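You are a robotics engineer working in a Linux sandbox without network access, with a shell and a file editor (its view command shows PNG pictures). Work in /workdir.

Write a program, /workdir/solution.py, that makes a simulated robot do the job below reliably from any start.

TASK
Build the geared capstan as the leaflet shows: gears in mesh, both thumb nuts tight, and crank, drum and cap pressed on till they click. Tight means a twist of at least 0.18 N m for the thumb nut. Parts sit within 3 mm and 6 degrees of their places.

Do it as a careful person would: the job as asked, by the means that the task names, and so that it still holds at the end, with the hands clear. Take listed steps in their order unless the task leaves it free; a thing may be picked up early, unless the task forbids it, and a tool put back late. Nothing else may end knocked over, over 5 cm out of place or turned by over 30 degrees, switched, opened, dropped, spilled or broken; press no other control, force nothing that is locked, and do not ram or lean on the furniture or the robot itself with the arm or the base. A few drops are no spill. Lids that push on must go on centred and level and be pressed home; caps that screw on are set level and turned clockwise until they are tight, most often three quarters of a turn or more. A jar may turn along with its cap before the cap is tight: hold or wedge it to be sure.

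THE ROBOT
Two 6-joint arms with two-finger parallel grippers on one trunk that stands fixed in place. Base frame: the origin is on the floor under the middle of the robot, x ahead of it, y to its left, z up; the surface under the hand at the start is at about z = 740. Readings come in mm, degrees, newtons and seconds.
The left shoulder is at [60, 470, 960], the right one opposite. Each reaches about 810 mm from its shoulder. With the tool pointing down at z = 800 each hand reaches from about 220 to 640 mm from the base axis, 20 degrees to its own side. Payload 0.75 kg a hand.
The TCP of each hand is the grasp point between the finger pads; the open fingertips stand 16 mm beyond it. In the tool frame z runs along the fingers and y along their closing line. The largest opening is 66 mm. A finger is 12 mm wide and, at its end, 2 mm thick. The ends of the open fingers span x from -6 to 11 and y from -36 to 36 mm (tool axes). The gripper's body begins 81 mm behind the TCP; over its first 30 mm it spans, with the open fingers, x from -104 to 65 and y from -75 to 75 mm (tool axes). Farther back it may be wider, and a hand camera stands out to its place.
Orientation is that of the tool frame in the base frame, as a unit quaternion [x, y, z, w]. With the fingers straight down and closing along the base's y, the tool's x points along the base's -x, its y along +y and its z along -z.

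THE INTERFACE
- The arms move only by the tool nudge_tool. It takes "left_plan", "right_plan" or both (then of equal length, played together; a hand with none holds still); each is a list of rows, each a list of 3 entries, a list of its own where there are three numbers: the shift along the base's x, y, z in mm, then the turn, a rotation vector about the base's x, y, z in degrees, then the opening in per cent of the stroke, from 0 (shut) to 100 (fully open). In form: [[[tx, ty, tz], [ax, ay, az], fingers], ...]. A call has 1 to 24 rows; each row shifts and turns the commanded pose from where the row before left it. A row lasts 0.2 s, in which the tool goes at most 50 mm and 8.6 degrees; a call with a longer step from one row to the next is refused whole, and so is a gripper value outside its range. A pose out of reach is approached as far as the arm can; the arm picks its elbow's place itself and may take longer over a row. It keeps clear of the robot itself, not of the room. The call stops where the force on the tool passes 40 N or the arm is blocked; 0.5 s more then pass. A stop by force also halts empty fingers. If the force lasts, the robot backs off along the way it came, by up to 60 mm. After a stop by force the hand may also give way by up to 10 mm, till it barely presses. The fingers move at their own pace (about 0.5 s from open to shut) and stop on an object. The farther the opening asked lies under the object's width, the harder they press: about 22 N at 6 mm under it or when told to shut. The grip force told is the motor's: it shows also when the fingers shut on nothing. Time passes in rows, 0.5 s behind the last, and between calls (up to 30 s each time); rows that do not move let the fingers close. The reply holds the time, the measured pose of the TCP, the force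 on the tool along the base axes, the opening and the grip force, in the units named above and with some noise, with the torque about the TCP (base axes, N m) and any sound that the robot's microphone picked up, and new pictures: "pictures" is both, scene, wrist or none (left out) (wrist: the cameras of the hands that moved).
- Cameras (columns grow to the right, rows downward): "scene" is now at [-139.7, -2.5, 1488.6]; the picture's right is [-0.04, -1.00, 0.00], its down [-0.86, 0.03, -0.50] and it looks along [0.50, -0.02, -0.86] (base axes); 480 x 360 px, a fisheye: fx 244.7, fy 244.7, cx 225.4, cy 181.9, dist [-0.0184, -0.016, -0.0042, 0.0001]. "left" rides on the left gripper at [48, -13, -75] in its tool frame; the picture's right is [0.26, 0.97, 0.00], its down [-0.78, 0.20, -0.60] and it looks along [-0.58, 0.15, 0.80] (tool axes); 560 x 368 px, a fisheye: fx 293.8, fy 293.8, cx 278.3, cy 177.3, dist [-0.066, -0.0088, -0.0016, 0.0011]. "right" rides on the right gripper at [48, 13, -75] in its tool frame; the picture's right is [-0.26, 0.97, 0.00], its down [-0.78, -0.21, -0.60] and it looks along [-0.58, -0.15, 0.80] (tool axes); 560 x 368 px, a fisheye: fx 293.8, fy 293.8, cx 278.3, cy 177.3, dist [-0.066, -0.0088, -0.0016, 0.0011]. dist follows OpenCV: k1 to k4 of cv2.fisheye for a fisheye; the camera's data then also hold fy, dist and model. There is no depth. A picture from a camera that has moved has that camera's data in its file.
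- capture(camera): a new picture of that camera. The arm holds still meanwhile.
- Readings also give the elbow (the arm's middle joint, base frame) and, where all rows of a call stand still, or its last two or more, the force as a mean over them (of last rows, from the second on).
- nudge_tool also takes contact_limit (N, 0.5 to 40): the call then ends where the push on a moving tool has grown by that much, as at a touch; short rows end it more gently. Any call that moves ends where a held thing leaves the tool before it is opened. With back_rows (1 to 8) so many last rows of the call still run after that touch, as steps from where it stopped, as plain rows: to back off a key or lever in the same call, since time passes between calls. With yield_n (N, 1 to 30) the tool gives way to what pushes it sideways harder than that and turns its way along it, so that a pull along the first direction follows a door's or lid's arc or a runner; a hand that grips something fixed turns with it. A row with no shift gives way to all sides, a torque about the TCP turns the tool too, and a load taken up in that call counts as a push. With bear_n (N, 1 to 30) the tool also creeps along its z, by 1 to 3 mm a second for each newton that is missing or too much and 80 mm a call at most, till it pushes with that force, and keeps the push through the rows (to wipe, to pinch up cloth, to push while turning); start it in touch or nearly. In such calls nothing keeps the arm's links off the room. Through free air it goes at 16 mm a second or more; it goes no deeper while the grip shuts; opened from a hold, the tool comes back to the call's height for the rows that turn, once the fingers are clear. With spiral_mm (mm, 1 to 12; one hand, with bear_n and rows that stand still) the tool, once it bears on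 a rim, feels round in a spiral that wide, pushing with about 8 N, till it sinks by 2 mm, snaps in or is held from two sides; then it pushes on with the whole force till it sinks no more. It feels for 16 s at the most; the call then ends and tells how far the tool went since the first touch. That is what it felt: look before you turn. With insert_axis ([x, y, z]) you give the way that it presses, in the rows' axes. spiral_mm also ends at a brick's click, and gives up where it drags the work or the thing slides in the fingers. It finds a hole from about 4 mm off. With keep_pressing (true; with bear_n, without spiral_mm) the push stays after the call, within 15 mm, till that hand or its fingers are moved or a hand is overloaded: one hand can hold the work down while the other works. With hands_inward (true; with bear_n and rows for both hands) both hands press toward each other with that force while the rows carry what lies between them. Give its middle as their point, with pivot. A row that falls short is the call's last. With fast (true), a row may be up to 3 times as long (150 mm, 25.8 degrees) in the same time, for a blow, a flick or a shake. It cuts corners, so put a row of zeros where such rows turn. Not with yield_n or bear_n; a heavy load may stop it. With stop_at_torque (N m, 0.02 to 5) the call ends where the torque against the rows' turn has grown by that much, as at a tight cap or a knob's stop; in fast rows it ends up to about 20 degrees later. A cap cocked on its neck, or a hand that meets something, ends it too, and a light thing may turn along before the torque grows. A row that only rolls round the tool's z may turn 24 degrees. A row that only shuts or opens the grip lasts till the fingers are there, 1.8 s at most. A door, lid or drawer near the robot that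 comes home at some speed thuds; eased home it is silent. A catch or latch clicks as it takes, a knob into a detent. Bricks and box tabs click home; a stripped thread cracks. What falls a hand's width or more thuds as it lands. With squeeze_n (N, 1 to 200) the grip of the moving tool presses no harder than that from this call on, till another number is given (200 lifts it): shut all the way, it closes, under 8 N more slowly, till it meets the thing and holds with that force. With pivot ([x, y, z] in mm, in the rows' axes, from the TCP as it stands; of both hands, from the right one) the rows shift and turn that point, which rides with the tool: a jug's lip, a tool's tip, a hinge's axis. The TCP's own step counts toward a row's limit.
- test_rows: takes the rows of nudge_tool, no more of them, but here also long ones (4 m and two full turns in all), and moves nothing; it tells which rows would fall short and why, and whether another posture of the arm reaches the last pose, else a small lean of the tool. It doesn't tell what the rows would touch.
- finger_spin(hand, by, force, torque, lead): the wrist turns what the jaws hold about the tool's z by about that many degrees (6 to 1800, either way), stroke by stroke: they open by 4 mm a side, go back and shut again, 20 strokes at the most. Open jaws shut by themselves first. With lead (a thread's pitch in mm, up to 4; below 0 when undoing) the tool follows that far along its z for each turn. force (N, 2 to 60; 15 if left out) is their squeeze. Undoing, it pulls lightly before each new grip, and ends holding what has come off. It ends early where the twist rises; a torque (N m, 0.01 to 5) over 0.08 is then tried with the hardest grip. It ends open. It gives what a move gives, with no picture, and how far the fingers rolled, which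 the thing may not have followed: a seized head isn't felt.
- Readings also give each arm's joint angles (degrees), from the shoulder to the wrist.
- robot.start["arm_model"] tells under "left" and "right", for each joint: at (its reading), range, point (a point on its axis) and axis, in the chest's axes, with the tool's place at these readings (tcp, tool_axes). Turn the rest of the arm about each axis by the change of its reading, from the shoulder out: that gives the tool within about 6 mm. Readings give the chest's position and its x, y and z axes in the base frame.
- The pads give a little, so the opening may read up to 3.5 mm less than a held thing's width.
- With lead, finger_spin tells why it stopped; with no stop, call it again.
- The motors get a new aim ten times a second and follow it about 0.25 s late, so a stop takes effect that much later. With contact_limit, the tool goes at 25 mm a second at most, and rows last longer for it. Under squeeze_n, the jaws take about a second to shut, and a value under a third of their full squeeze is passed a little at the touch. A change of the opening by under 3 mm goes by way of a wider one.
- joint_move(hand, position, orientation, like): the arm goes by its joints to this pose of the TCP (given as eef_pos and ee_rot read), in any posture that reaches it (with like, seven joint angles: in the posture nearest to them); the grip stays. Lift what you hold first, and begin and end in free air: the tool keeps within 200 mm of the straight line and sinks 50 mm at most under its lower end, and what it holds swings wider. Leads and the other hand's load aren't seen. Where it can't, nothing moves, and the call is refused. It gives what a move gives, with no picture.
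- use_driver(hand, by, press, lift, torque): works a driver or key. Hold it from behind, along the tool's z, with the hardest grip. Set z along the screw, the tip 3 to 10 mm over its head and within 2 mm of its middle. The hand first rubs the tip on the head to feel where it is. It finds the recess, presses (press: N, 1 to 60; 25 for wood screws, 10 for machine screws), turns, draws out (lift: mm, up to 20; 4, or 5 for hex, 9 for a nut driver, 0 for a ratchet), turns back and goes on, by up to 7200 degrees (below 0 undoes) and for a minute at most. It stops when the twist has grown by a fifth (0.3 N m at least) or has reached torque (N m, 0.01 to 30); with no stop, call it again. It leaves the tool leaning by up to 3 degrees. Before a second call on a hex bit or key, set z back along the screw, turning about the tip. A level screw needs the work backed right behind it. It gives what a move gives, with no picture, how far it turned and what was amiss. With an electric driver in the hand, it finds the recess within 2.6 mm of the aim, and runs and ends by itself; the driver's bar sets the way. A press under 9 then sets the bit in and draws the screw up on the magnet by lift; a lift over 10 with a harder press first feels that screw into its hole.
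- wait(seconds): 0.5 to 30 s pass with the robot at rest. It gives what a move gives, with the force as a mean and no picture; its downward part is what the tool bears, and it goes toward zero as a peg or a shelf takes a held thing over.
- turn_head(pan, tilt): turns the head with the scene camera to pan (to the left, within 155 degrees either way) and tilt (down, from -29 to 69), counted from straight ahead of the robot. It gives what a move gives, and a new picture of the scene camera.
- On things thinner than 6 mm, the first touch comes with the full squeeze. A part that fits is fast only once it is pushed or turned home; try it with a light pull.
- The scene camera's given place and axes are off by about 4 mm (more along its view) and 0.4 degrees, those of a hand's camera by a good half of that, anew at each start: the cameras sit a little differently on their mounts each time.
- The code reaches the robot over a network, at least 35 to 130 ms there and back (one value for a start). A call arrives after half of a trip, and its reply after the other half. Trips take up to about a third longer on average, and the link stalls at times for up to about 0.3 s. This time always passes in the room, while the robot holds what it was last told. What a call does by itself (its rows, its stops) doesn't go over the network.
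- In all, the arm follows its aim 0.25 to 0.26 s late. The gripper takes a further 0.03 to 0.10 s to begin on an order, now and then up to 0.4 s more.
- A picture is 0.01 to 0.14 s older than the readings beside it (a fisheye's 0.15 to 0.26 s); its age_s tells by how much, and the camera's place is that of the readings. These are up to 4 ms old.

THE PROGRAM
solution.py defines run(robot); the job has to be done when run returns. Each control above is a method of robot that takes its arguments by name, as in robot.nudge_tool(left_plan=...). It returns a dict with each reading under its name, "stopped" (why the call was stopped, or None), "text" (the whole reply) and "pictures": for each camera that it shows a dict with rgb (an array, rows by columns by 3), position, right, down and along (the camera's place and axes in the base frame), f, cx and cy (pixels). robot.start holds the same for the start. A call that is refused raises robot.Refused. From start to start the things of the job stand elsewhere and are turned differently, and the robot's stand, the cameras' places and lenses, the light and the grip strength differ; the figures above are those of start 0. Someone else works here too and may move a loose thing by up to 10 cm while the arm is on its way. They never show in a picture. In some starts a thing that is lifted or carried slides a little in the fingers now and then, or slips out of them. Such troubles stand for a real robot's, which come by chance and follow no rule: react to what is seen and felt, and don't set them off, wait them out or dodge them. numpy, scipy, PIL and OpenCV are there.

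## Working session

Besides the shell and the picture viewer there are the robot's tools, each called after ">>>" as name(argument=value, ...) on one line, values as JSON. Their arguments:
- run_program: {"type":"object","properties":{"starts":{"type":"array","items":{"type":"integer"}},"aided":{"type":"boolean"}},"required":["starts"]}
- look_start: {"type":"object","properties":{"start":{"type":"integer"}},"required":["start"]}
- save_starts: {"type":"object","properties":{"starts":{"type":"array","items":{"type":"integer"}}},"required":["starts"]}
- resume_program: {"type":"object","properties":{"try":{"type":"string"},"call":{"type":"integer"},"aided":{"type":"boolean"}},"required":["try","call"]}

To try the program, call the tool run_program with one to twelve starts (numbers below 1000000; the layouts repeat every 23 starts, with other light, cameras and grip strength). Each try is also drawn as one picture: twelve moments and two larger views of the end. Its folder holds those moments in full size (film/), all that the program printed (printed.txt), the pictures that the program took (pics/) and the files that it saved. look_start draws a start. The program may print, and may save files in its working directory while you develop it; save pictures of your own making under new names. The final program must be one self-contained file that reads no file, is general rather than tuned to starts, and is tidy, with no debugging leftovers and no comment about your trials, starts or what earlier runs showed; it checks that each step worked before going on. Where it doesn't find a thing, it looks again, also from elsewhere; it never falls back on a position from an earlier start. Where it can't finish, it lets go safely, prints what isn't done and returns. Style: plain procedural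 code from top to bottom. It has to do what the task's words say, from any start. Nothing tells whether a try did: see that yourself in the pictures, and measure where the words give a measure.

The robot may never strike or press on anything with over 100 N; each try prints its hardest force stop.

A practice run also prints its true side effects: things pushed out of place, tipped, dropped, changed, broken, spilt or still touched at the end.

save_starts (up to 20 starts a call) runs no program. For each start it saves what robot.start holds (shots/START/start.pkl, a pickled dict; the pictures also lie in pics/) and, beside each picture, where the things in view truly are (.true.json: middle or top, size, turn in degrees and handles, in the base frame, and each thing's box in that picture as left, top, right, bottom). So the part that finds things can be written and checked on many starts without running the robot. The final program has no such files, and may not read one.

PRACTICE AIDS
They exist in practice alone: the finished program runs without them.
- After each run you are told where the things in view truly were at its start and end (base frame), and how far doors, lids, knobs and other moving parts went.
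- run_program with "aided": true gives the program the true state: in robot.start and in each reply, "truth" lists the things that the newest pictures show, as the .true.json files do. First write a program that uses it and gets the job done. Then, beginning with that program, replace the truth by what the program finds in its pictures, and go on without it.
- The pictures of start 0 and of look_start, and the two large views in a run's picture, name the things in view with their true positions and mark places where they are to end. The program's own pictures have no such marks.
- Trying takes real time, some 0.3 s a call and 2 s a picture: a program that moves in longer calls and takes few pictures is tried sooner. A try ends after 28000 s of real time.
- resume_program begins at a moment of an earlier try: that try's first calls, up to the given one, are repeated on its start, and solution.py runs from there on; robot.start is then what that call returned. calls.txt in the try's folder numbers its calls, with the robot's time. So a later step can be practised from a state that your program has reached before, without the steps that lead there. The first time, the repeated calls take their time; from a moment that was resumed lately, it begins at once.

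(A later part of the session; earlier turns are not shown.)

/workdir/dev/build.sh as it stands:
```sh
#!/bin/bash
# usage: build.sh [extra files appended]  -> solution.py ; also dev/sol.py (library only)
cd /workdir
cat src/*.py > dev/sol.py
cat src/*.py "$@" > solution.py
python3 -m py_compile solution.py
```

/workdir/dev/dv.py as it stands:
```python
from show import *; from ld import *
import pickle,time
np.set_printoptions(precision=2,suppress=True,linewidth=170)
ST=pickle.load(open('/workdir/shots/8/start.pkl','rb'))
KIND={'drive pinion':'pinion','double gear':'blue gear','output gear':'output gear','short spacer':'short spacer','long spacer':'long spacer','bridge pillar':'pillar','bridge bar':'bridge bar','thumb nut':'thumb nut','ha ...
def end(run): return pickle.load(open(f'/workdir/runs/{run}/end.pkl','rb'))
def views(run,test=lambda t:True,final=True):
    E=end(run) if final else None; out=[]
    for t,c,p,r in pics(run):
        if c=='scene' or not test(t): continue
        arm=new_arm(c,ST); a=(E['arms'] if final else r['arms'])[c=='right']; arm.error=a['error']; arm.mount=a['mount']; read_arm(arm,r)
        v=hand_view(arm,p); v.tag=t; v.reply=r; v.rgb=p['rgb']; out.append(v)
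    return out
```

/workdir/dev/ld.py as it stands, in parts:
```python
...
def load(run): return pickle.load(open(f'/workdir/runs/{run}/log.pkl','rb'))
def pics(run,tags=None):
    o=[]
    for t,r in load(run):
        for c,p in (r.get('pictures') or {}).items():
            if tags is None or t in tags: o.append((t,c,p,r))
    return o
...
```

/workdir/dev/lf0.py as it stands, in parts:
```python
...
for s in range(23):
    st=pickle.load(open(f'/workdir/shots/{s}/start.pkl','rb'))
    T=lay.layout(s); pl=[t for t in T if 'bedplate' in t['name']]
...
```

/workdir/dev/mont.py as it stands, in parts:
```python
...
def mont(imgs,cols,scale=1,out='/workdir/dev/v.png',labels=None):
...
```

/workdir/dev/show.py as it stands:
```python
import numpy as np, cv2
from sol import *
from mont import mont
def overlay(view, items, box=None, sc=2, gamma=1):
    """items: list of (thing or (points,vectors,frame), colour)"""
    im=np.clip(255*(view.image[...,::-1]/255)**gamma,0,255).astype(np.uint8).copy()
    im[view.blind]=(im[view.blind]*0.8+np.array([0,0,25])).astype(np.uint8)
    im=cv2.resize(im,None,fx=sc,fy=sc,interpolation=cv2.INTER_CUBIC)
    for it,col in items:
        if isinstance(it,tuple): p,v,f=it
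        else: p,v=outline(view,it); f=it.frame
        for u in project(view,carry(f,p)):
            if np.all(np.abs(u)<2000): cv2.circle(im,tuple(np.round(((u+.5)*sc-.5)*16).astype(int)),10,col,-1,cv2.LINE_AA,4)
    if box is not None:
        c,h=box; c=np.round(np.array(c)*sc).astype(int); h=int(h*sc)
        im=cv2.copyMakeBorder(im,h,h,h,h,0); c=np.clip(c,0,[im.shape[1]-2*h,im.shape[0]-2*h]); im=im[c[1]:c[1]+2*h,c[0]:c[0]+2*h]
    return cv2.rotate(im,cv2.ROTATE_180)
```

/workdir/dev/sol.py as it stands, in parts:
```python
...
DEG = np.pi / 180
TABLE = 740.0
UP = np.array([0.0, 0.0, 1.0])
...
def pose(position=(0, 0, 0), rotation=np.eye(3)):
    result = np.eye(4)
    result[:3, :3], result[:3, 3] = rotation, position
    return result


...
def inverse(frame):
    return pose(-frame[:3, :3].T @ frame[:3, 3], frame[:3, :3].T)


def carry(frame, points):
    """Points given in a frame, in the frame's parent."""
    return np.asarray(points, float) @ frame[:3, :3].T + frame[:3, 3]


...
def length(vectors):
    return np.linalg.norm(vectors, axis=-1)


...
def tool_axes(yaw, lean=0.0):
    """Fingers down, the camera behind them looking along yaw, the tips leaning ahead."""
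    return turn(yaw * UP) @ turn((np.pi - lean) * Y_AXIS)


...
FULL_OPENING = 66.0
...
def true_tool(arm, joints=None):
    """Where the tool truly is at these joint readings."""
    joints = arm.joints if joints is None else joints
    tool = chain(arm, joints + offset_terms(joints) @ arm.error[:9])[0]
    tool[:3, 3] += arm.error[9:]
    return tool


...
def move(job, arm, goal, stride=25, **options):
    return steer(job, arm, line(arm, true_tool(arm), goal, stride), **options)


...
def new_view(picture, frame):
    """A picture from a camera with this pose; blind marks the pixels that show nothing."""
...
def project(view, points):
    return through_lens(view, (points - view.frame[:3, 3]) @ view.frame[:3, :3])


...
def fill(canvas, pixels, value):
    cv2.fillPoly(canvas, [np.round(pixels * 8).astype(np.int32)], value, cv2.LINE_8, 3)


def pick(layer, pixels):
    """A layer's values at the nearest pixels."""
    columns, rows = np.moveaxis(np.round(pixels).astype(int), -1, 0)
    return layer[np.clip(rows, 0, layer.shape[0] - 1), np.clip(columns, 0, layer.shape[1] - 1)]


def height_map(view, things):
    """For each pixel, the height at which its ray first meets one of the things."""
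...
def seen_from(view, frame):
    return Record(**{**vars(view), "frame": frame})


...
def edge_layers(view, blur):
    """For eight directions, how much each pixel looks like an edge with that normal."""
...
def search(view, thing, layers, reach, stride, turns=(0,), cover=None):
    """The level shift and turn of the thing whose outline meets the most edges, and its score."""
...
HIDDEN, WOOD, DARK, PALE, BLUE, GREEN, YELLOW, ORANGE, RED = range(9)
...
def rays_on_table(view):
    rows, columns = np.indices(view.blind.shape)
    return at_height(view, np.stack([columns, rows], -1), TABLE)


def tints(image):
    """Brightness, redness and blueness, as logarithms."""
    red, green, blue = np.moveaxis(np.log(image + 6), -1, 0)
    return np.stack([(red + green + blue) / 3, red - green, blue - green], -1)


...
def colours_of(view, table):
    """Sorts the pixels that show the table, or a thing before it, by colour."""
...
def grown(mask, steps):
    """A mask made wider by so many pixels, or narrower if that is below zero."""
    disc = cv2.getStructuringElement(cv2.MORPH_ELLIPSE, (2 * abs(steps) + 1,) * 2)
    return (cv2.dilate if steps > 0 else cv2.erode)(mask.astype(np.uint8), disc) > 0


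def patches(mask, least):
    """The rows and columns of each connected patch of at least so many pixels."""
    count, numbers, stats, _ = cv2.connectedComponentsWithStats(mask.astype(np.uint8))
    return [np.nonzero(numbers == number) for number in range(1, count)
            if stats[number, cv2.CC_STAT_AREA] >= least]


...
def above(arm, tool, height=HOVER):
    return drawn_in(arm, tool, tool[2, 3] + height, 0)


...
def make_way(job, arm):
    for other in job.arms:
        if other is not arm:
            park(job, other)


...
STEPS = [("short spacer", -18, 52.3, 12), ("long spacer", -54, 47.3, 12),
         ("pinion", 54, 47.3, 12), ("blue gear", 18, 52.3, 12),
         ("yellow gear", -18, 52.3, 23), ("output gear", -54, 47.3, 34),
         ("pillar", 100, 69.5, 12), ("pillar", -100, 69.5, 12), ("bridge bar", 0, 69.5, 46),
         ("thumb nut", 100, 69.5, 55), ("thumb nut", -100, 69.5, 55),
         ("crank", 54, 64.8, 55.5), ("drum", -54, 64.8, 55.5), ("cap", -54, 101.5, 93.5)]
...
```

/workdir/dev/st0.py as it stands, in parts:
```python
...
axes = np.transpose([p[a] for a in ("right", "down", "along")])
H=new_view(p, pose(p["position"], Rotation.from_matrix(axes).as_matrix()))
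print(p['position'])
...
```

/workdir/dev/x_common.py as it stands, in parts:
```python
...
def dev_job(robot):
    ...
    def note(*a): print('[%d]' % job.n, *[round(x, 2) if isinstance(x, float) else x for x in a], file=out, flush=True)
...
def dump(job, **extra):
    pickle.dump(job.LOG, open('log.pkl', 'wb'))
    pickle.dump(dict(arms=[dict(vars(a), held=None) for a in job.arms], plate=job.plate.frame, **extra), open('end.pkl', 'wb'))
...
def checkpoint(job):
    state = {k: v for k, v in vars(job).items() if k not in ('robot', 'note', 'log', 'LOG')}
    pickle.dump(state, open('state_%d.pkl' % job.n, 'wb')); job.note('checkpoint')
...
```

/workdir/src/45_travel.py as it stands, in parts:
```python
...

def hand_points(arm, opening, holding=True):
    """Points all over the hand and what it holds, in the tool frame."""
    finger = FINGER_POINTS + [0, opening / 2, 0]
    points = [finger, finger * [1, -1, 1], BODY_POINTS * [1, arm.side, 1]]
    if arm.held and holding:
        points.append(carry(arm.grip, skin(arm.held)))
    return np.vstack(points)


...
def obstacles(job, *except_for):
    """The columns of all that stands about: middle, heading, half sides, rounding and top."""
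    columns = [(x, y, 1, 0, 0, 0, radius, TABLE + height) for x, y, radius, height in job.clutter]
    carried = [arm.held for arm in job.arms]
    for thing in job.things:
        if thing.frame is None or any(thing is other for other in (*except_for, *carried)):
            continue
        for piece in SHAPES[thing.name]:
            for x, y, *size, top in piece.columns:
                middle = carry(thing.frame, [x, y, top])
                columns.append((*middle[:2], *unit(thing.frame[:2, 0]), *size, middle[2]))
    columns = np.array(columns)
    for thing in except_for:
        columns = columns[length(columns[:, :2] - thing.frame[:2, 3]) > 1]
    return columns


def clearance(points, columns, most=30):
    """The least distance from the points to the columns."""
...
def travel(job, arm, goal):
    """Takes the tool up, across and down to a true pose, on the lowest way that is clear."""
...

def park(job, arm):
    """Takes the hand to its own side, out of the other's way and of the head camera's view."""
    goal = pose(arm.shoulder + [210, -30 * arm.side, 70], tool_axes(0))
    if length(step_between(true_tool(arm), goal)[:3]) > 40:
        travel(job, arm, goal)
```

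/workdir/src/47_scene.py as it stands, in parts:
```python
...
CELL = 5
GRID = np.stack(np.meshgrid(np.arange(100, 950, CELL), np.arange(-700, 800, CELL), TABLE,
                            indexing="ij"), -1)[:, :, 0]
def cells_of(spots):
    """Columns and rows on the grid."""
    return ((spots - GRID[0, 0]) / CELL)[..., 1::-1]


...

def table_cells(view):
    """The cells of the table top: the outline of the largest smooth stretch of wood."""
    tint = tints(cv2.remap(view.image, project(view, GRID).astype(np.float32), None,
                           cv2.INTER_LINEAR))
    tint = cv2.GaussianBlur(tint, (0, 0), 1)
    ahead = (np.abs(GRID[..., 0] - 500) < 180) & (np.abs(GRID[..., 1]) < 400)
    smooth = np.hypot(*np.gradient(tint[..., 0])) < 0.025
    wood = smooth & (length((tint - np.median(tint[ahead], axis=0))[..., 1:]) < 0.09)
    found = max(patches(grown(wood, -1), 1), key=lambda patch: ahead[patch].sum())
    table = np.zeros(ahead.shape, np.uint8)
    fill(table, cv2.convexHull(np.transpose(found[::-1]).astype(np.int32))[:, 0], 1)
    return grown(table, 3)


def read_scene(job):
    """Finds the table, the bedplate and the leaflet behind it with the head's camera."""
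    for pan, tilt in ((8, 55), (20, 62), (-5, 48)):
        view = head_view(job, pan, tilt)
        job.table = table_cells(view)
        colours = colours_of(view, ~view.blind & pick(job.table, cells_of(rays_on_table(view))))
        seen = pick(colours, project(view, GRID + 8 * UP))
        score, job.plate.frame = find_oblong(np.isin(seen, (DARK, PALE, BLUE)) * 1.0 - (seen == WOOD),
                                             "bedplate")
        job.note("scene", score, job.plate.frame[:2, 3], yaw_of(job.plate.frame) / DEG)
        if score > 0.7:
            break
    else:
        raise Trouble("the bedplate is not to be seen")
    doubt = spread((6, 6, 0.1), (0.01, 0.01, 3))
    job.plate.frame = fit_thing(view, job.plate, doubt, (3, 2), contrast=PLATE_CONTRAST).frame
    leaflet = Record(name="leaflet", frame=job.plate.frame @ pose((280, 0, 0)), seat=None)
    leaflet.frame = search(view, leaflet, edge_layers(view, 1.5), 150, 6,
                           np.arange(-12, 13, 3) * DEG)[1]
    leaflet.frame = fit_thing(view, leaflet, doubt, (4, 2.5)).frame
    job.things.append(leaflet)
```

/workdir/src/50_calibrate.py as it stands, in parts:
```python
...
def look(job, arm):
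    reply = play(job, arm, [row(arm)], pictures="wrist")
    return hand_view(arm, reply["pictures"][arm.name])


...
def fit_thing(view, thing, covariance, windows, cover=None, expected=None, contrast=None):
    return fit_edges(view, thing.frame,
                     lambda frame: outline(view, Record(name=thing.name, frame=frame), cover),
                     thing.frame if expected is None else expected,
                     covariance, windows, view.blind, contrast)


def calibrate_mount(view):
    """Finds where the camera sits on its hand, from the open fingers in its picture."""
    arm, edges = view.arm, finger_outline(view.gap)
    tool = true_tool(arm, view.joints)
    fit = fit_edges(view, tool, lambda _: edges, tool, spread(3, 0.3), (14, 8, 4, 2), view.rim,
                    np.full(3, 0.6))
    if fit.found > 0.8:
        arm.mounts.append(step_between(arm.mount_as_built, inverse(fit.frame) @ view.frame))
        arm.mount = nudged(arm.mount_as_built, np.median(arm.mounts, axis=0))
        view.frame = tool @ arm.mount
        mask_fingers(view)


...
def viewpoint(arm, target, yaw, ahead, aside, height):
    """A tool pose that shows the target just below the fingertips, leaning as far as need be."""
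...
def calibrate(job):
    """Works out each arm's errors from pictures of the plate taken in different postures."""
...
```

```bash
cd /workdir; cut -c1-200 runs/017_start0/notes.txt | grep -v slide | sed -n '1,200p' | grep -v "^\[.*\] \(hover\|width\)" | cut -c1-170 | tail -90
```

```text
[301] held bridge bar 0.91 [ 0.    0.08 -0.07 -0.33 -0.    0.01]
[301] plate 1.0 114.66 [ 0.55 -0.76  0.17 -0.06 -0.02 -0.16]
[306] checkpoint
[306] lined [-0.27 -0.45 71.55]
[307] seek t 491.2 [-0.54  1.05 66.17] F [-2.6, 2.6, 1.6] M [0.04, 0.08, -0.06] w 29.5  []
[309] down True
[311] open t 495.4 [422.19 106.65 801.56] F [-0.6, 1.5, 0.2] M [-0.09, -0.07, 0.03] w 41.5  []
[313] ([426.0, 109.0, 790.0], [786.0, 795.0], 0, -100.0)
[313] checkpoint
[313] ===== thumb nut
[320] at grasp thumb nut 0.56 [-0.4  -0.28  0.76] [-0.13 -0.17 -0.61 -0.19 -0.33  0.53]
[324] held thumb nut 0.64 [-1.92 -0.09  1.74  0.17 -0.06  3.16]
[327] set down thumb nut [307.68   2.95 739.31] 0.36 3
[335] at grasp thumb nut 0.63 [ 0.14 -0.54 -0.23] [-0.66 -0.84  0.21 -0.19  0.05 -0.07]
[339] held thumb nut 0.82 [-3.17  0.12  2.09 -0.48 -2.29 -4.91]
[339] plate 0.78 447.34 [ 0.48 -0.72 -0.09  0.06 -0.07  0.  ]
[342] checkpoint
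[342] lined [  0.47 100.2   73.1 ]
[343] seek t 548.6 [-0.72 99.64 67.3 ] F [2.7, -2.0, 3.3] M [-0.02, 0.08, 0.08] w 24.5  []
[344] seek t 551.2 [-0.64 99.84 63.9 ] F [3.6, -2.9, 0.4] M [-0.11, -0.29, 0.08] w 24.5  []
[344] checkpoint
[345] spin t 621.1 [ -0.04 111.34  53.56] F [0.7, 3.4, 4.2] M [-0.06, -0.03, -0.02] w 65.3  ['fingers rolled: 93.0', 'strokes: 5']
[347] open t 624.4 [440.58 204.66 812.14] F [1.3, -2.0, -0.4] M [0.11, 0.05, 0.04] w 37.9  []
[349] ([443.0, 207.0, 808.0], [801.0, 815.0], 0, -174.0)
[349] checkpoint
[349] ===== thumb nut
[359] at grasp thumb nut 0.65 [ 0.92  0.2  -0.51] [ 1.11  0.37  0.24  0.09 -0.19 -0.07]
[363] held thumb nut 0.81 [-1.09 -0.33  1.79  0.12  0.56  2.75]
[365] set down thumb nut [308.15   1.76 740.75] 0.47 1
[374] at grasp thumb nut 0.65 [ 0.6  -0.44 -0.69] [-0.32  0.58 -0.23  0.15 -0.02 -0.54]
[378] held thumb nut 0.85 [-1.61  0.36  2.03 -0.1   2.77 -2.51]
[378] plate 0.97 284.96 [-1.42  1.45 -0.26  0.01  0.1   0.33]
[383] checkpoint
[383] lined [ -1.21 -98.69  67.57]
[384] seek t 688.0 [ -1.4  -98.57  67.58] F [-5.5, 6.4, 7.5] M [0.09, -0.06, -0.06] w 25.0  []
[385] seek t 690.6 [   0.09 -100.81   64.5 ] F [-6.4, 6.0, 2.5] M [-0.31, -0.3, 0.11] w 25.0  []
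[385] checkpoint
[386] spin t 717.2 [ -5.73 -97.05  62.38] F [2.1, -1.7, 2.1] M [-0.05, 0.11, 0.06] w 24.7 the arm has no room for the strokes ['fingers rolled: 103.0', 'strokes: 5']
[388] open t 719.1 [405.19   8.49 822.08] F [-0.6, 0.7, -0.5] M [0.09, 0.02, 0.1] w 38.6  []
[390] ([408.0, 10.0, 808.0], [801.0, 815.0], 0, -148.0)
[390] checkpoint
[390] ===== crank
[399] at grasp crank 0.81 [ 0.37  0.31 -1.03] [ 1.09 -0.18  1.29  0.17 -0.1   0.1 ]
[403] held crank 0.86 [-1.78 -0.01 -0.26 -0.61 -0.75 -1.56]
[405] set down crank [546.97 227.88 738.98] 0.29 1
[413] at grasp crank 0.94 [ 0.01  0.09 -0.41] [ 0.09 -0.53 -0.25  0.17 -0.01 -0.07]
[417] held crank 0.88 [-1.08 -0.14  0.06  0.46  0.14 -0.07]
[417] plate 0.95 378.1 [-0.15 -0.29  0.38 -0.08  0.02 -0.46]
[418] checkpoint
[418] lined [ 0.27 53.82 68.15]
[419] seek t 769.5 [-1.53 55.38 59.67] F [-0.6, 1.2, 3.1] M [-0.03, 0.03, 0.03] w 38.9  []
[421] down True
[421] checkpoint
[422] press t 772.4 [-0.12 54.86 57.15] F [1.6, -3.2, 14.6] M [0.14, 0.02, 0.07] w 38.9  []
[423] press t 773.4 [-0.34 55.1  56.75] F [-2.2, 1.1, 17.3] M [-0.18, -0.18, -0.04] w 38.9  []
[424] press t 774.3 [-0.39 55.45 55.25] F [4.0, -1.7, 19.9] M [0.05, 0.08, -0.13] w 38.9  []
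[425] press t 775.3 [-0.5  56.4  50.96] F [5.3, -4.1, 20.9] M [0.09, 0.08, -0.14] w 38.6  []
[427] open t 778.0 [431.61 162.19 808.  ] F [2.5, -1.5, 0.1] M [0.1, 0.03, 0.04] w 52.6  []
[429] ([435.0, 162.0, 812.0], [797.0, 826.0], 0, 66.0)
[429] checkpoint
[429] ===== drum
[435] at grasp drum 0.93 [-0.22 -0.23  0.34] [ 0.65 -0.85 -0.81 -0.11 -0.25 -0.37]
[439] held drum 0.83 [ 0.19  0.25 -0.19 -0.   -0.25  1.25]
[441] set down drum [297.62  11.54 740.4 ] 0.4 1
[449] at grasp drum 0.91 [ 0.04 -0.13  0.15] [ 1.15 -0.15  0.35  0.12 -0.13 -0.19]
[453] held drum 0.83 [-0.11 -0.    0.5  -0.11  0.01 -0.73]
[453] plate 1.0 210.99 [-0.83 -0.12 -0.35 -0.07  0.06  0.08]
[454] checkpoint
[454] lined [ -0.33 -53.63  66.9 ]
[455] seek t 828.6 [ -0.87 -53.27  58.49] F [4.3, -5.5, 2.6] M [0.1, -0.01, -0.12] w 32.4  []
[456] down True
[456] checkpoint
[457] press t 830.5 [  0.33 -53.39  57.18] F [2.0, -5.1, 15.6] M [0.19, 0.16, 0.04] w 32.4  []
[458] press t 831.5 [  0.32 -53.29  57.18] F [-0.6, -0.2, 17.1] M [-0.06, -0.11, 0.06] w 32.4  []
[459] press t 832.5 [  0.34 -53.14  56.98] F [1.5, -2.8, 22.4] M [0.0, -0.09, 0.14] w 32.4  []
[460] press t 833.4 [  0.11 -52.98  56.98] F [-0.9, -0.2, 26.1] M [-0.09, -0.21, 0.1] w 32.4  []
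[462] open t 835.8 [411.33  53.07 832.5 ] F [1.4, -2.5, 0.8] M [0.13, 0.0, 0.09] w 46.3  []
[464] ([416.0, 56.0, 820.0], [797.0, 843.0], 0, 176.0)
[464] checkpoint
[464] ===== cap
[469] at grasp cap 0.53 [-0.34 -0.04  0.38] [ 0.91  0.14  0.01 -0.04  0.02  0.22]
[473] held cap 0.85 [ 1.03 -0.44 -2.06  0.11 -3.39 -1.18]
[473] plate 1.0 237.5 [ 0.27 -0.27  0.12 -0.06 -0.01 -0.05]
[478] checkpoint
[478] lined [ -0.81 -52.99 101.96]
[479] seek t 859.3 [  0.02 -53.38 101.15] F [0.5, -1.7, 9.8] M [0.02, 0.06, 0.15] w 20.9  []
[480] seek t 861.9 [ -0.63 -53.89 100.05] F [2.6, -1.1, 8.9] M [-0.1, -0.03, -0.07] w 20.9  ['heard: snap']
[481] seek t 864.4 [ -0.69 -51.94  99.16] F [-5.3, 4.0, 8.0] M [-0.14, -0.08, 0.02] w 20.9  []
[482] seek t 867.0 [ -0.56 -53.79  98.54] F [7.7, -8.1, 10.0] M [0.04, -0.09, -0.09] w 20.6  []
[488] down False
```

```bash
cd /workdir; python3 - <<'E'
import re
def sub(f,a,b):
    s=open(f).read(); assert s.count(a)==1,(f,a,s.count(a)); open(f,'w').write(s.replace(a,b))
sub('src/45_travel.py','''    columns = [(x, y, 1, 0, 0, 0, radius, TABLE + height) for x, y, radius, height in job.clutter]
''','''    tops = cv2.dilate(job.clutter, np.ones((2, 2)), anchor=(0, 0))[::2, ::2]
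    columns = [STAND] + [(x + CELL / 2, y + CELL / 2, 1, 0, CELL, CELL, 1, TABLE + top)
                         for (x, y, _), top in zip(GRID[::2, ::2][tops > 0], tops[tops > 0])]
''')
sub('src/45_travel.py','''

def hand_points''','''STAND = (30, 0, 1, 0, 150, 570, 8, 841)  # the slab that carries the arms, as a column


def hand_points''')
sub('src/47_scene.py','''    wood = smooth & (length((tint - np.median(tint[ahead], axis=0))[..., 1:]) < 0.09)
''','''    off = tint - np.median(tint[ahead], axis=0)
    wood = smooth & (length(off[..., 1:]) < 0.09) & (off[..., 0] > -0.5)
''')
sub('src/47_scene.py','''    leaflet = Record(name="leaflet", frame=job.plate.frame @ pose((280, 0, 0)), seat=None)
    leaflet.frame = search(view, leaflet, edge_layers(view, 1.5), 150, 6,
                           np.arange(-12, 13, 3) * DEG)[1]
    leaflet.frame = fit_thing(view, leaflet, doubt, (4, 2.5)).frame
    job.things.append(leaflet)
''','''    leaflet = job.leaflet
    leaflet.frame = job.plate.frame @ pose((280, 0, 0))
    leaflet.frame = search(view, leaflet, edge_layers(view, 1.5), 150, 6,
                           np.arange(-12, 13, 3) * DEG)[1]
    leaflet.frame = fit_thing(view, leaflet, doubt, (4, 2.5)).frame
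    view.colours = colours
    job.overview = view
''')
sub('src/50_calibrate.py','''        park(job, arm)
''','''        park(job, arm)
    for view, _, _ in sightings:
        view.frame = true_tool(view.arm, view.joints) @ view.arm.mount
    return [view for view, _, _ in sightings]
''')
sub('src/50_calibrate.py','''            calibrate_mount(view)
''','''            calibrate_mount(view)
            arm.sample = view
''')
E
cat > src/65_survey.py <<'E'


# ---------------------------------------------------------------- finding the parts

COLOURS = {"short spacer": [PALE], "long spacer": [PALE], "pinion": [ORANGE], "blue gear": [BLUE],
           "yellow gear": [YELLOW], "output gear": [GREEN], "pillar": [DARK], "bridge bar": [PALE],
           "thumb nut": [YELLOW], "crank": [DARK, RED], "drum": [RED], "cap": [PALE, DARK]}
CLUTTER_LEVELS = 4, 12, 20, 30, 42, 56, 75, 100, 140, 200, 270


def placed(job):
    return [thing for thing in job.things if thing.frame is not None]


def fixtures(job):
    """The leaflet, the plate and what is built on it."""
    return [job.leaflet, job.plate] + [part for part in job.parts if part.seat is not None]


def sort_colours(job, view):
    hidden = view.blind | grown(height_map(view, fixtures(job)) > 0, 3)
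    view.colours = colours_of(view, ~hidden & pick(job.table, cells_of(rays_on_table(view))))
    view.unsure = grown(hidden, 10)


def shows(view, spots):
    """Which spots the view has in plain sight, from near and from above."""
    rays = spots - view.frame[:3, 3]
    return (length(rays) < np.minimum(440, -1.75 * rays[..., 2])) & ~pick(view.unsure,
                                                                         project(view, spots))


def plan_views(job, spots, views):
    """Few poses from which, with the views at hand, each spot is seen from two places."""
    options, columns = [], obstacles(job)
    targets = spots[np.all(np.round(cells_of(spots)) % 12 == 0, axis=1)]
    for arm in job.arms:
        blank = Record(**{**vars(arm.sample), "unsure": grown(arm.sample.blind, 18)})
        points = hand_points(arm, FULL_OPENING)
        for target, yaw in product(targets, np.array([-60, -15, 30]) * arm.side * DEG):
            tool = viewpoint(arm, target, yaw, 0, 0, 250)
            if tool is not None and clearance(carry(tool, points), columns) > 25:
                options.append((arm, tool, shows(seen_from(blank, tool @ arm.mount), spots)))
    wanted, plan = 2 - sum(shows(view, spots) for view in views) + np.zeros(len(spots)), []
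    while options:
        gains = [np.maximum(wanted, 0) @ seen * (1 if arm is job.builder else 0.75)
                 for arm, _, seen in options]
        if max(gains) < 8:
            break
        arm, tool, seen = options[np.argmax(gains)]
        plan.append((arm, tool))
        wanted -= seen
        options = [option for option in options if length(option[1][:3, 3] - tool[:3, 3]) > 60]
    return plan


def look_around(job, region, views):
    """Adds to the views until they cover a region of the table."""
    spots, columns = GRID[::4, ::4][region[::4, ::4]], obstacles(job)
    behind = carry(inverse(job.leaflet.frame), spots)
    spots = spots[(behind[:, 0] < -110) | (np.abs(behind[:, 1]) > 230)]
    spots = spots[np.any(np.abs(carry(inverse(job.plate.frame), spots))[:, :2] > [55, 133], axis=1)]
    plan = plan_views(job, spots, views)
    job.note("views", len(spots), [(arm.name, tool[:3, 3].round()) for arm, tool in plan])
    for arm in job.arms[::-1]:
        tools = [tool for user, tool in plan if user is arm]
        while tools:
            make_way(job, arm)
            arm.opening = FULL_OPENING
            here = true_tool(arm)[:3, 3]
            travel(job, arm, tools.pop(np.argmin([length(tool[:3, 3] - here) for tool in tools])))
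            views.append(look(job, arm))
            sort_colours(job, views[-1])


def weight_of(view, spots):
    return 1 / length(spots - view.frame[:3, 3]) ** 4


def map_clutter(job, views, region):
    """Notes as clutter what no known thing explains and the views do not see through."""
    others = []
    for view in [job.overview] + views:
        known = grown(height_map(view, placed(job)) > 0, 4 if view is job.overview else 6)
        others.append((view, np.where(known, HIDDEN, view.colours)))
    standing = region & grown(job.table, -6)
    job.clutter[region] = 0
    for level, top in zip(CLUTTER_LEVELS, CLUTTER_LEVELS[1:]):
        spots, votes = GRID[standing] + level * UP, 0
        for view, colours in others:
            seen = pick(colours, project(view, spots))
            votes += weight_of(view, spots) * np.select([seen == HIDDEN, seen == WOOD], [0, -2], 1)
        standing[standing] = votes > 0 if level == CLUTTER_LEVELS[0] else votes >= 0
        job.clutter[standing] = top
E
cat > dev/x_sv.py <<'E'
def full_job(robot):
    job = dev_job(robot); job.builder = job.arms[0]
    job.plate, job.leaflet = (Record(name=n, frame=None, seat=None) for n in ("bedplate", "leaflet"))
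    job.parts = [Record(name=s[0], frame=None, seat=None) for s in STEPS]
    job.things = [job.plate, job.leaflet] + job.parts
    job.clutter = np.zeros(GRID.shape[:2])
    return job
def run(robot):
    job = full_job(robot)
    try:
        for arm in job.arms:
            move(job, arm, pose(arm.shoulder + [210, -30 * arm.side, 70], tool_axes(0)), 35)
        job.tag = 'scene'; read_scene(job); map_clutter(job, [], job.table)
        job.tag = 'cal'; views = calibrate(job)
        for view in views: sort_colours(job, view)
        job.tag = 'survey'; look_around(job, job.table & (length(GRID - job.plate.frame[:3, 3]) < 500), views)
        job.views = views; checkpoint(job)
    finally: dump(job)
E
dev/build.sh dev/x_common.py dev/x_sv.py; cd dev; cat > t3.py <<'E'
from dv import *
import sys,lay
sys.path.insert(0,'..'); import solution as S
ims=[]
for run in sys.argv[1:]:
    p=[p for t,c,p,r in pics(run) if c=='scene'][0]
    class R:
        Refused=KeyError; start=ST
        def turn_head(s,**k): return dict(pictures=dict(scene=p))
    job=S.full_job(R()); job.note=print
    t0=time.time(); S.read_scene(job); S.map_clutter(job,[],job.table); print(time.time()-t0,len(S.obstacles(job)))
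    im=np.clip(job.clutter,0,255).astype(np.uint8); im=cv2.applyColorMap(im,cv2.COLORMAP_JET); im[job.clutter==0]=120; im[~job.table]=0
    ims.append(cv2.resize(im[::-1,::-1],None,fx=2,fy=2,interpolation=0))
    V=views(run,lambda t:t=='cal'); E=end(run)
    for a,e in zip(job.arms,E['arms']): a.error=e['error']; a.mount=e['mount']; a.sample=[v for v in V if v.arm.name==a.name][0]
    for v in V: S.sort_colours(job,v)
    region=job.table & (length(GRID - job.plate.frame[:3, 3]) < 500)
    S.travel=lambda *a:0; S.make_way=lambda *a:0; S.look=lambda *a:V[0]
    t0=time.time(); S.look_around(job,region,V); print(time.time()-t0)
mont(ims,2)
E
python3 t3.py 009_start0 009_start6 011_start9
```

```text
scene 0.99499375 [445. 105.] 0.0
0.6284823417663574 566
views 1008 [('left', array([364., 360., 917.])), ('left', array([381., -80., 937.])), ('right', array([ 528., -159.,  919.])), ('left', array([426., 583., 917.])), ('left', array([ 331., -112.,  941.])), ('left', array([239., 496., 917.])), ('right', array([ 593., -136.,  942.])), ('left', array([487., 584., 917.])), ('right', array([ 511., -259.,  916.])), ('left', array([239., 314., 917.])), ('right', array([ 273., -379.,  916.])), ('left', array([479., 499., 917.])), ('right', array([ 643., -218.,  942.])), ('left', array([265.,  -2., 917.]))]
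3.0379319190979004
scene 0.98245615 [555. 205.] 0.0
0.5423362255096436 1154
views 1052 [('left', array([547., 411., 916.])), ('left', array([438.,  -1., 927.])), ('left', array([312., 474., 916.])), ('left', array([383., -40., 931.])), ('right', array([ 621., -137.,  945.])), ('left', array([487., 411., 916.])), ('right', array([ 560., -131.,  936.])), ('left', array([537., 552., 916.])), ('left', array([283., -61., 922.])), ('left', array([298., 393., 916.])), ('right', array([ 656., -255.,  935.])), ('left', array([417., 191., 916.])), ('left', array([624., 443., 923.])), ('right', array([ 394., -261.,  915.]))]
2.6047377586364746
scene 0.99655545 [460. 105.] 0.0
0.48749756813049316 624
views 1114 [('left', array([545., 306., 911.])), ('left', array([334., -85., 934.])), ('left', array([425., 364., 911.])), ('right', array([ 361., -357.,  916.])), ('left', array([602., 260., 924.])), ('left', array([261., 473., 911.])), ('right', array([ 510., -261.,  916.])), ('left', array([243., 370., 911.])), ('left', array([655., 348., 929.])), ('right', array([ 271., -382.,  916.])), ('right', array([ 539., -208.,  916.])), ('left', array([242., 264., 911.])), ('left', array([681., 261., 942.])), ('left', array([270.,  -3., 911.]))]
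2.29616117477417
```

View /workdir/dev/v.png

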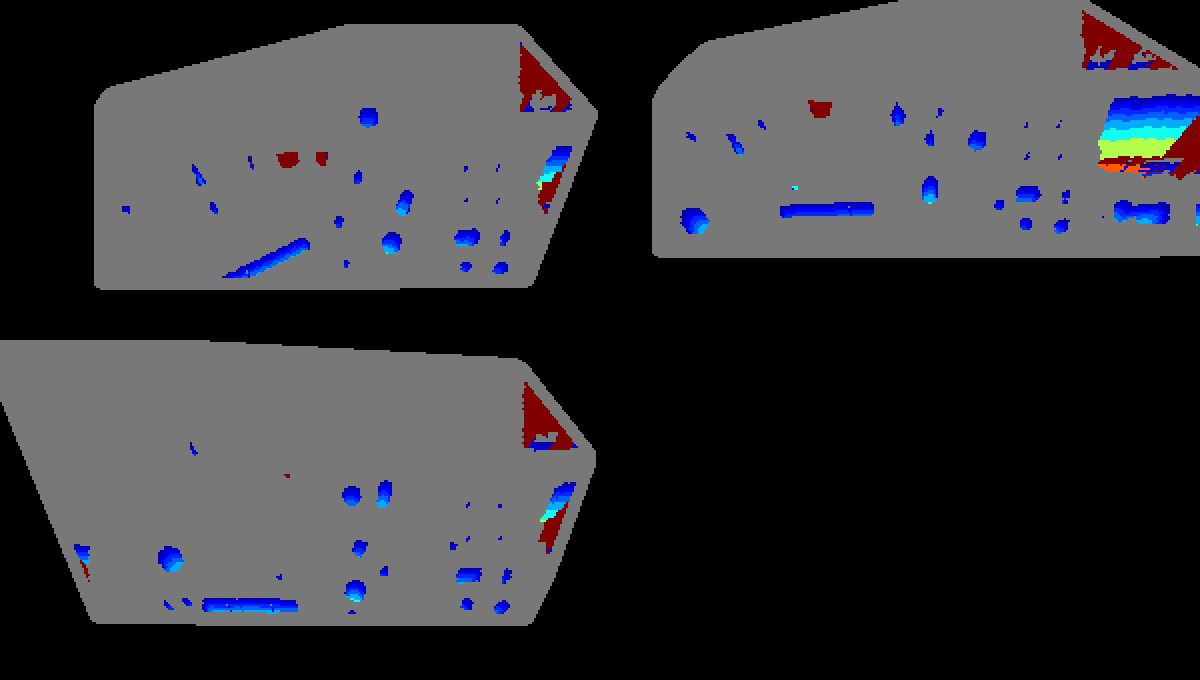

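```bash
cd /workdir/dev; cat > tb0.py <<'E'
from dv import *
import sys
def hv(p):
    axes = np.transpose([p[a] for a in ("right", "down", "along")])
    return new_view(p, pose(p["position"], Rotation.from_matrix(axes).as_matrix()))
P=[[p for t,c,p,r in pics(run) if c=='scene'][0] for run in ('009_start0','009_start6','011_start9')]
P+=[pickle.load(open(f'/workdir/shots/{s}/start.pkl','rb'))['pictures']['scene'] for s in (4,7,8,10,13,14,17,18,22)]
def cells(view):
    tint = tints(cv2.remap(view.image, project(view, GRID).astype(np.float32), None, cv2.INTER_LINEAR))
    tint = cv2.GaussianBlur(tint, (0, 0), 1.5)
    ahead = (np.abs(GRID[..., 0] - 500) < 180) & (np.abs(GRID[..., 1]) < 400)
    g=np.hypot(*np.gradient(tint[..., 0]))
    off = tint - np.median(tint[ahead], axis=0)
    wood = (g<0.016) & (length(off[..., 1:]) < 0.09) & (off[..., 0] > -0.5)
    found = max(patches(grown(wood, -2), 1), key=lambda patch: ahead[patch].sum())
    table = np.zeros(ahead.shape, np.uint8)
    fill(table, cv2.convexHull(np.transpose(found[::-1]).astype(np.int32))[:, 0], 1)
    return wood,grown(table,5),g
ims=[]
for p in P:
    v=hv(p); w,t,g=cells(v)
    im=cv2.remap(v.image, project(v, GRID).astype(np.float32), None, cv2.INTER_LINEAR)[...,::-1].astype(np.uint8).copy()
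    im[w,0]=255
    cv2.drawContours(im,cv2.findContours(t.astype(np.uint8),0,1)[0],-1,(0,255,0),1)
    ims.append(im[::-1,::-1].copy())
mont(ims,3,1.6)
E
python3 tb0.py
```

```text
(no output)
```

View /workdir/dev/v.png

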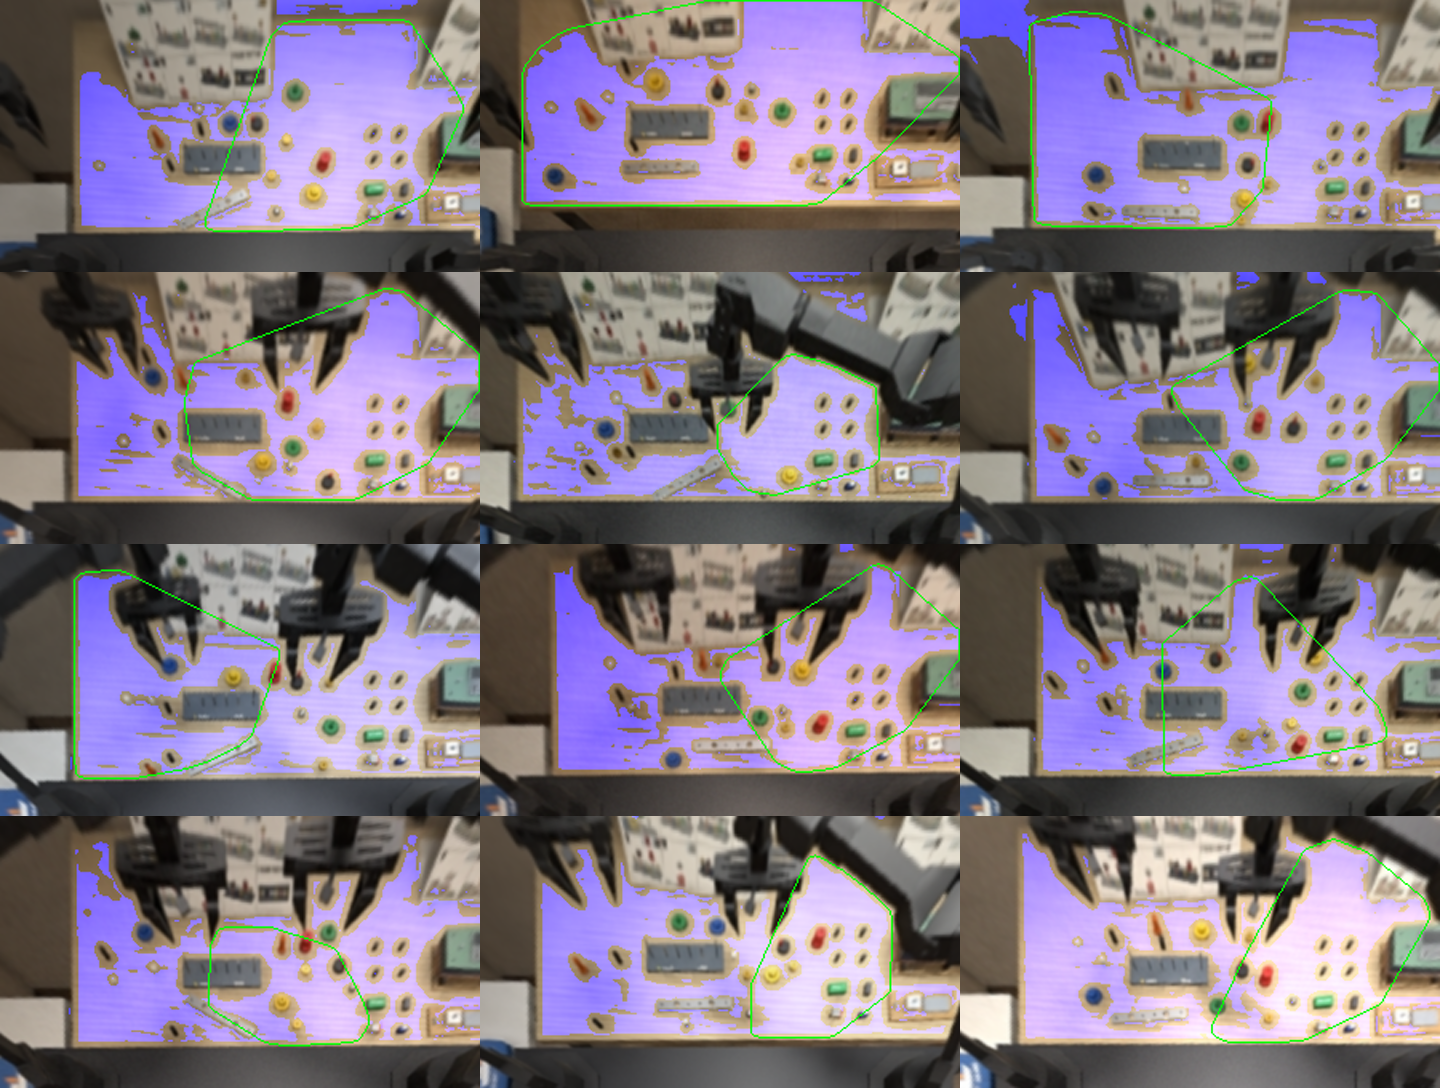

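```bash
cd /workdir; python3 - <<'E'
s=open('src/47_scene.py').read()
a=s.index('def table_cells'); b=s.index('def read_scene')
s=s[:a]+'''def best_stretch(gains):
    """The slice of a list that has the greatest sum."""
    sums = np.r_[0, np.cumsum(gains)]
    end = np.argmax(sums - np.minimum.accumulate(sums))
    return slice(np.argmin(sums[:end + 1]), end)


def table_cells(view):
    """The cells of the table top: the rectangle that is mostly wood."""
    tint = tints(cv2.remap(view.image, project(view, GRID).astype(np.float32), None,
                           cv2.INTER_LINEAR))
    ahead = (np.abs(GRID[..., 0] - 450) < 150) & (np.abs(GRID[..., 1]) < 400)
    off = cv2.GaussianBlur(tint, (0, 0), 1) - np.median(tint[ahead], axis=0)
    wood = (length(off[..., 1:]) < 0.09) & (off[..., 0] > -0.5)
    table = np.zeros(wood.shape, bool)
    table[best_stretch(wood[:, ahead.any(axis=0)].mean(axis=1) - 0.15),
          best_stretch(wood[ahead.any(axis=1)].mean(axis=0) - 0.25)] = True
    return grown(table, 2)


'''+s[b:]
open('src/47_scene.py','w').write(s)
def sub(f,a,b):
    s=open(f).read(); assert s.count(a)==1,(f,a,s.count(a)); open(f,'w').write(s.replace(a,b))
sub('src/65_survey.py','''        standing[standing] = votes > 0 if level == CLUTTER_LEVELS[0] else votes >= 0
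''','''        broad = grown(grown(standing, -7), 10)[standing]
        standing[standing] = (votes > 0) | (votes == 0) & (level > 4) & (broad | (level < 42))
''')
sub('src/65_survey.py','grown(job.table, -6)','grown(job.table, -5)')
E
dev/build.sh dev/x_common.py dev/x_sv.py; cd dev; python3 - <<'E'
s=open('tb0.py').read()
s=s.replace("w,t,g=cells(v)","t=table_cells(v)").replace("    im[w,0]=255\n","")
open('tb0.py','w').write(s)
E
python3 tb0.py
```

```text
(no output)
```

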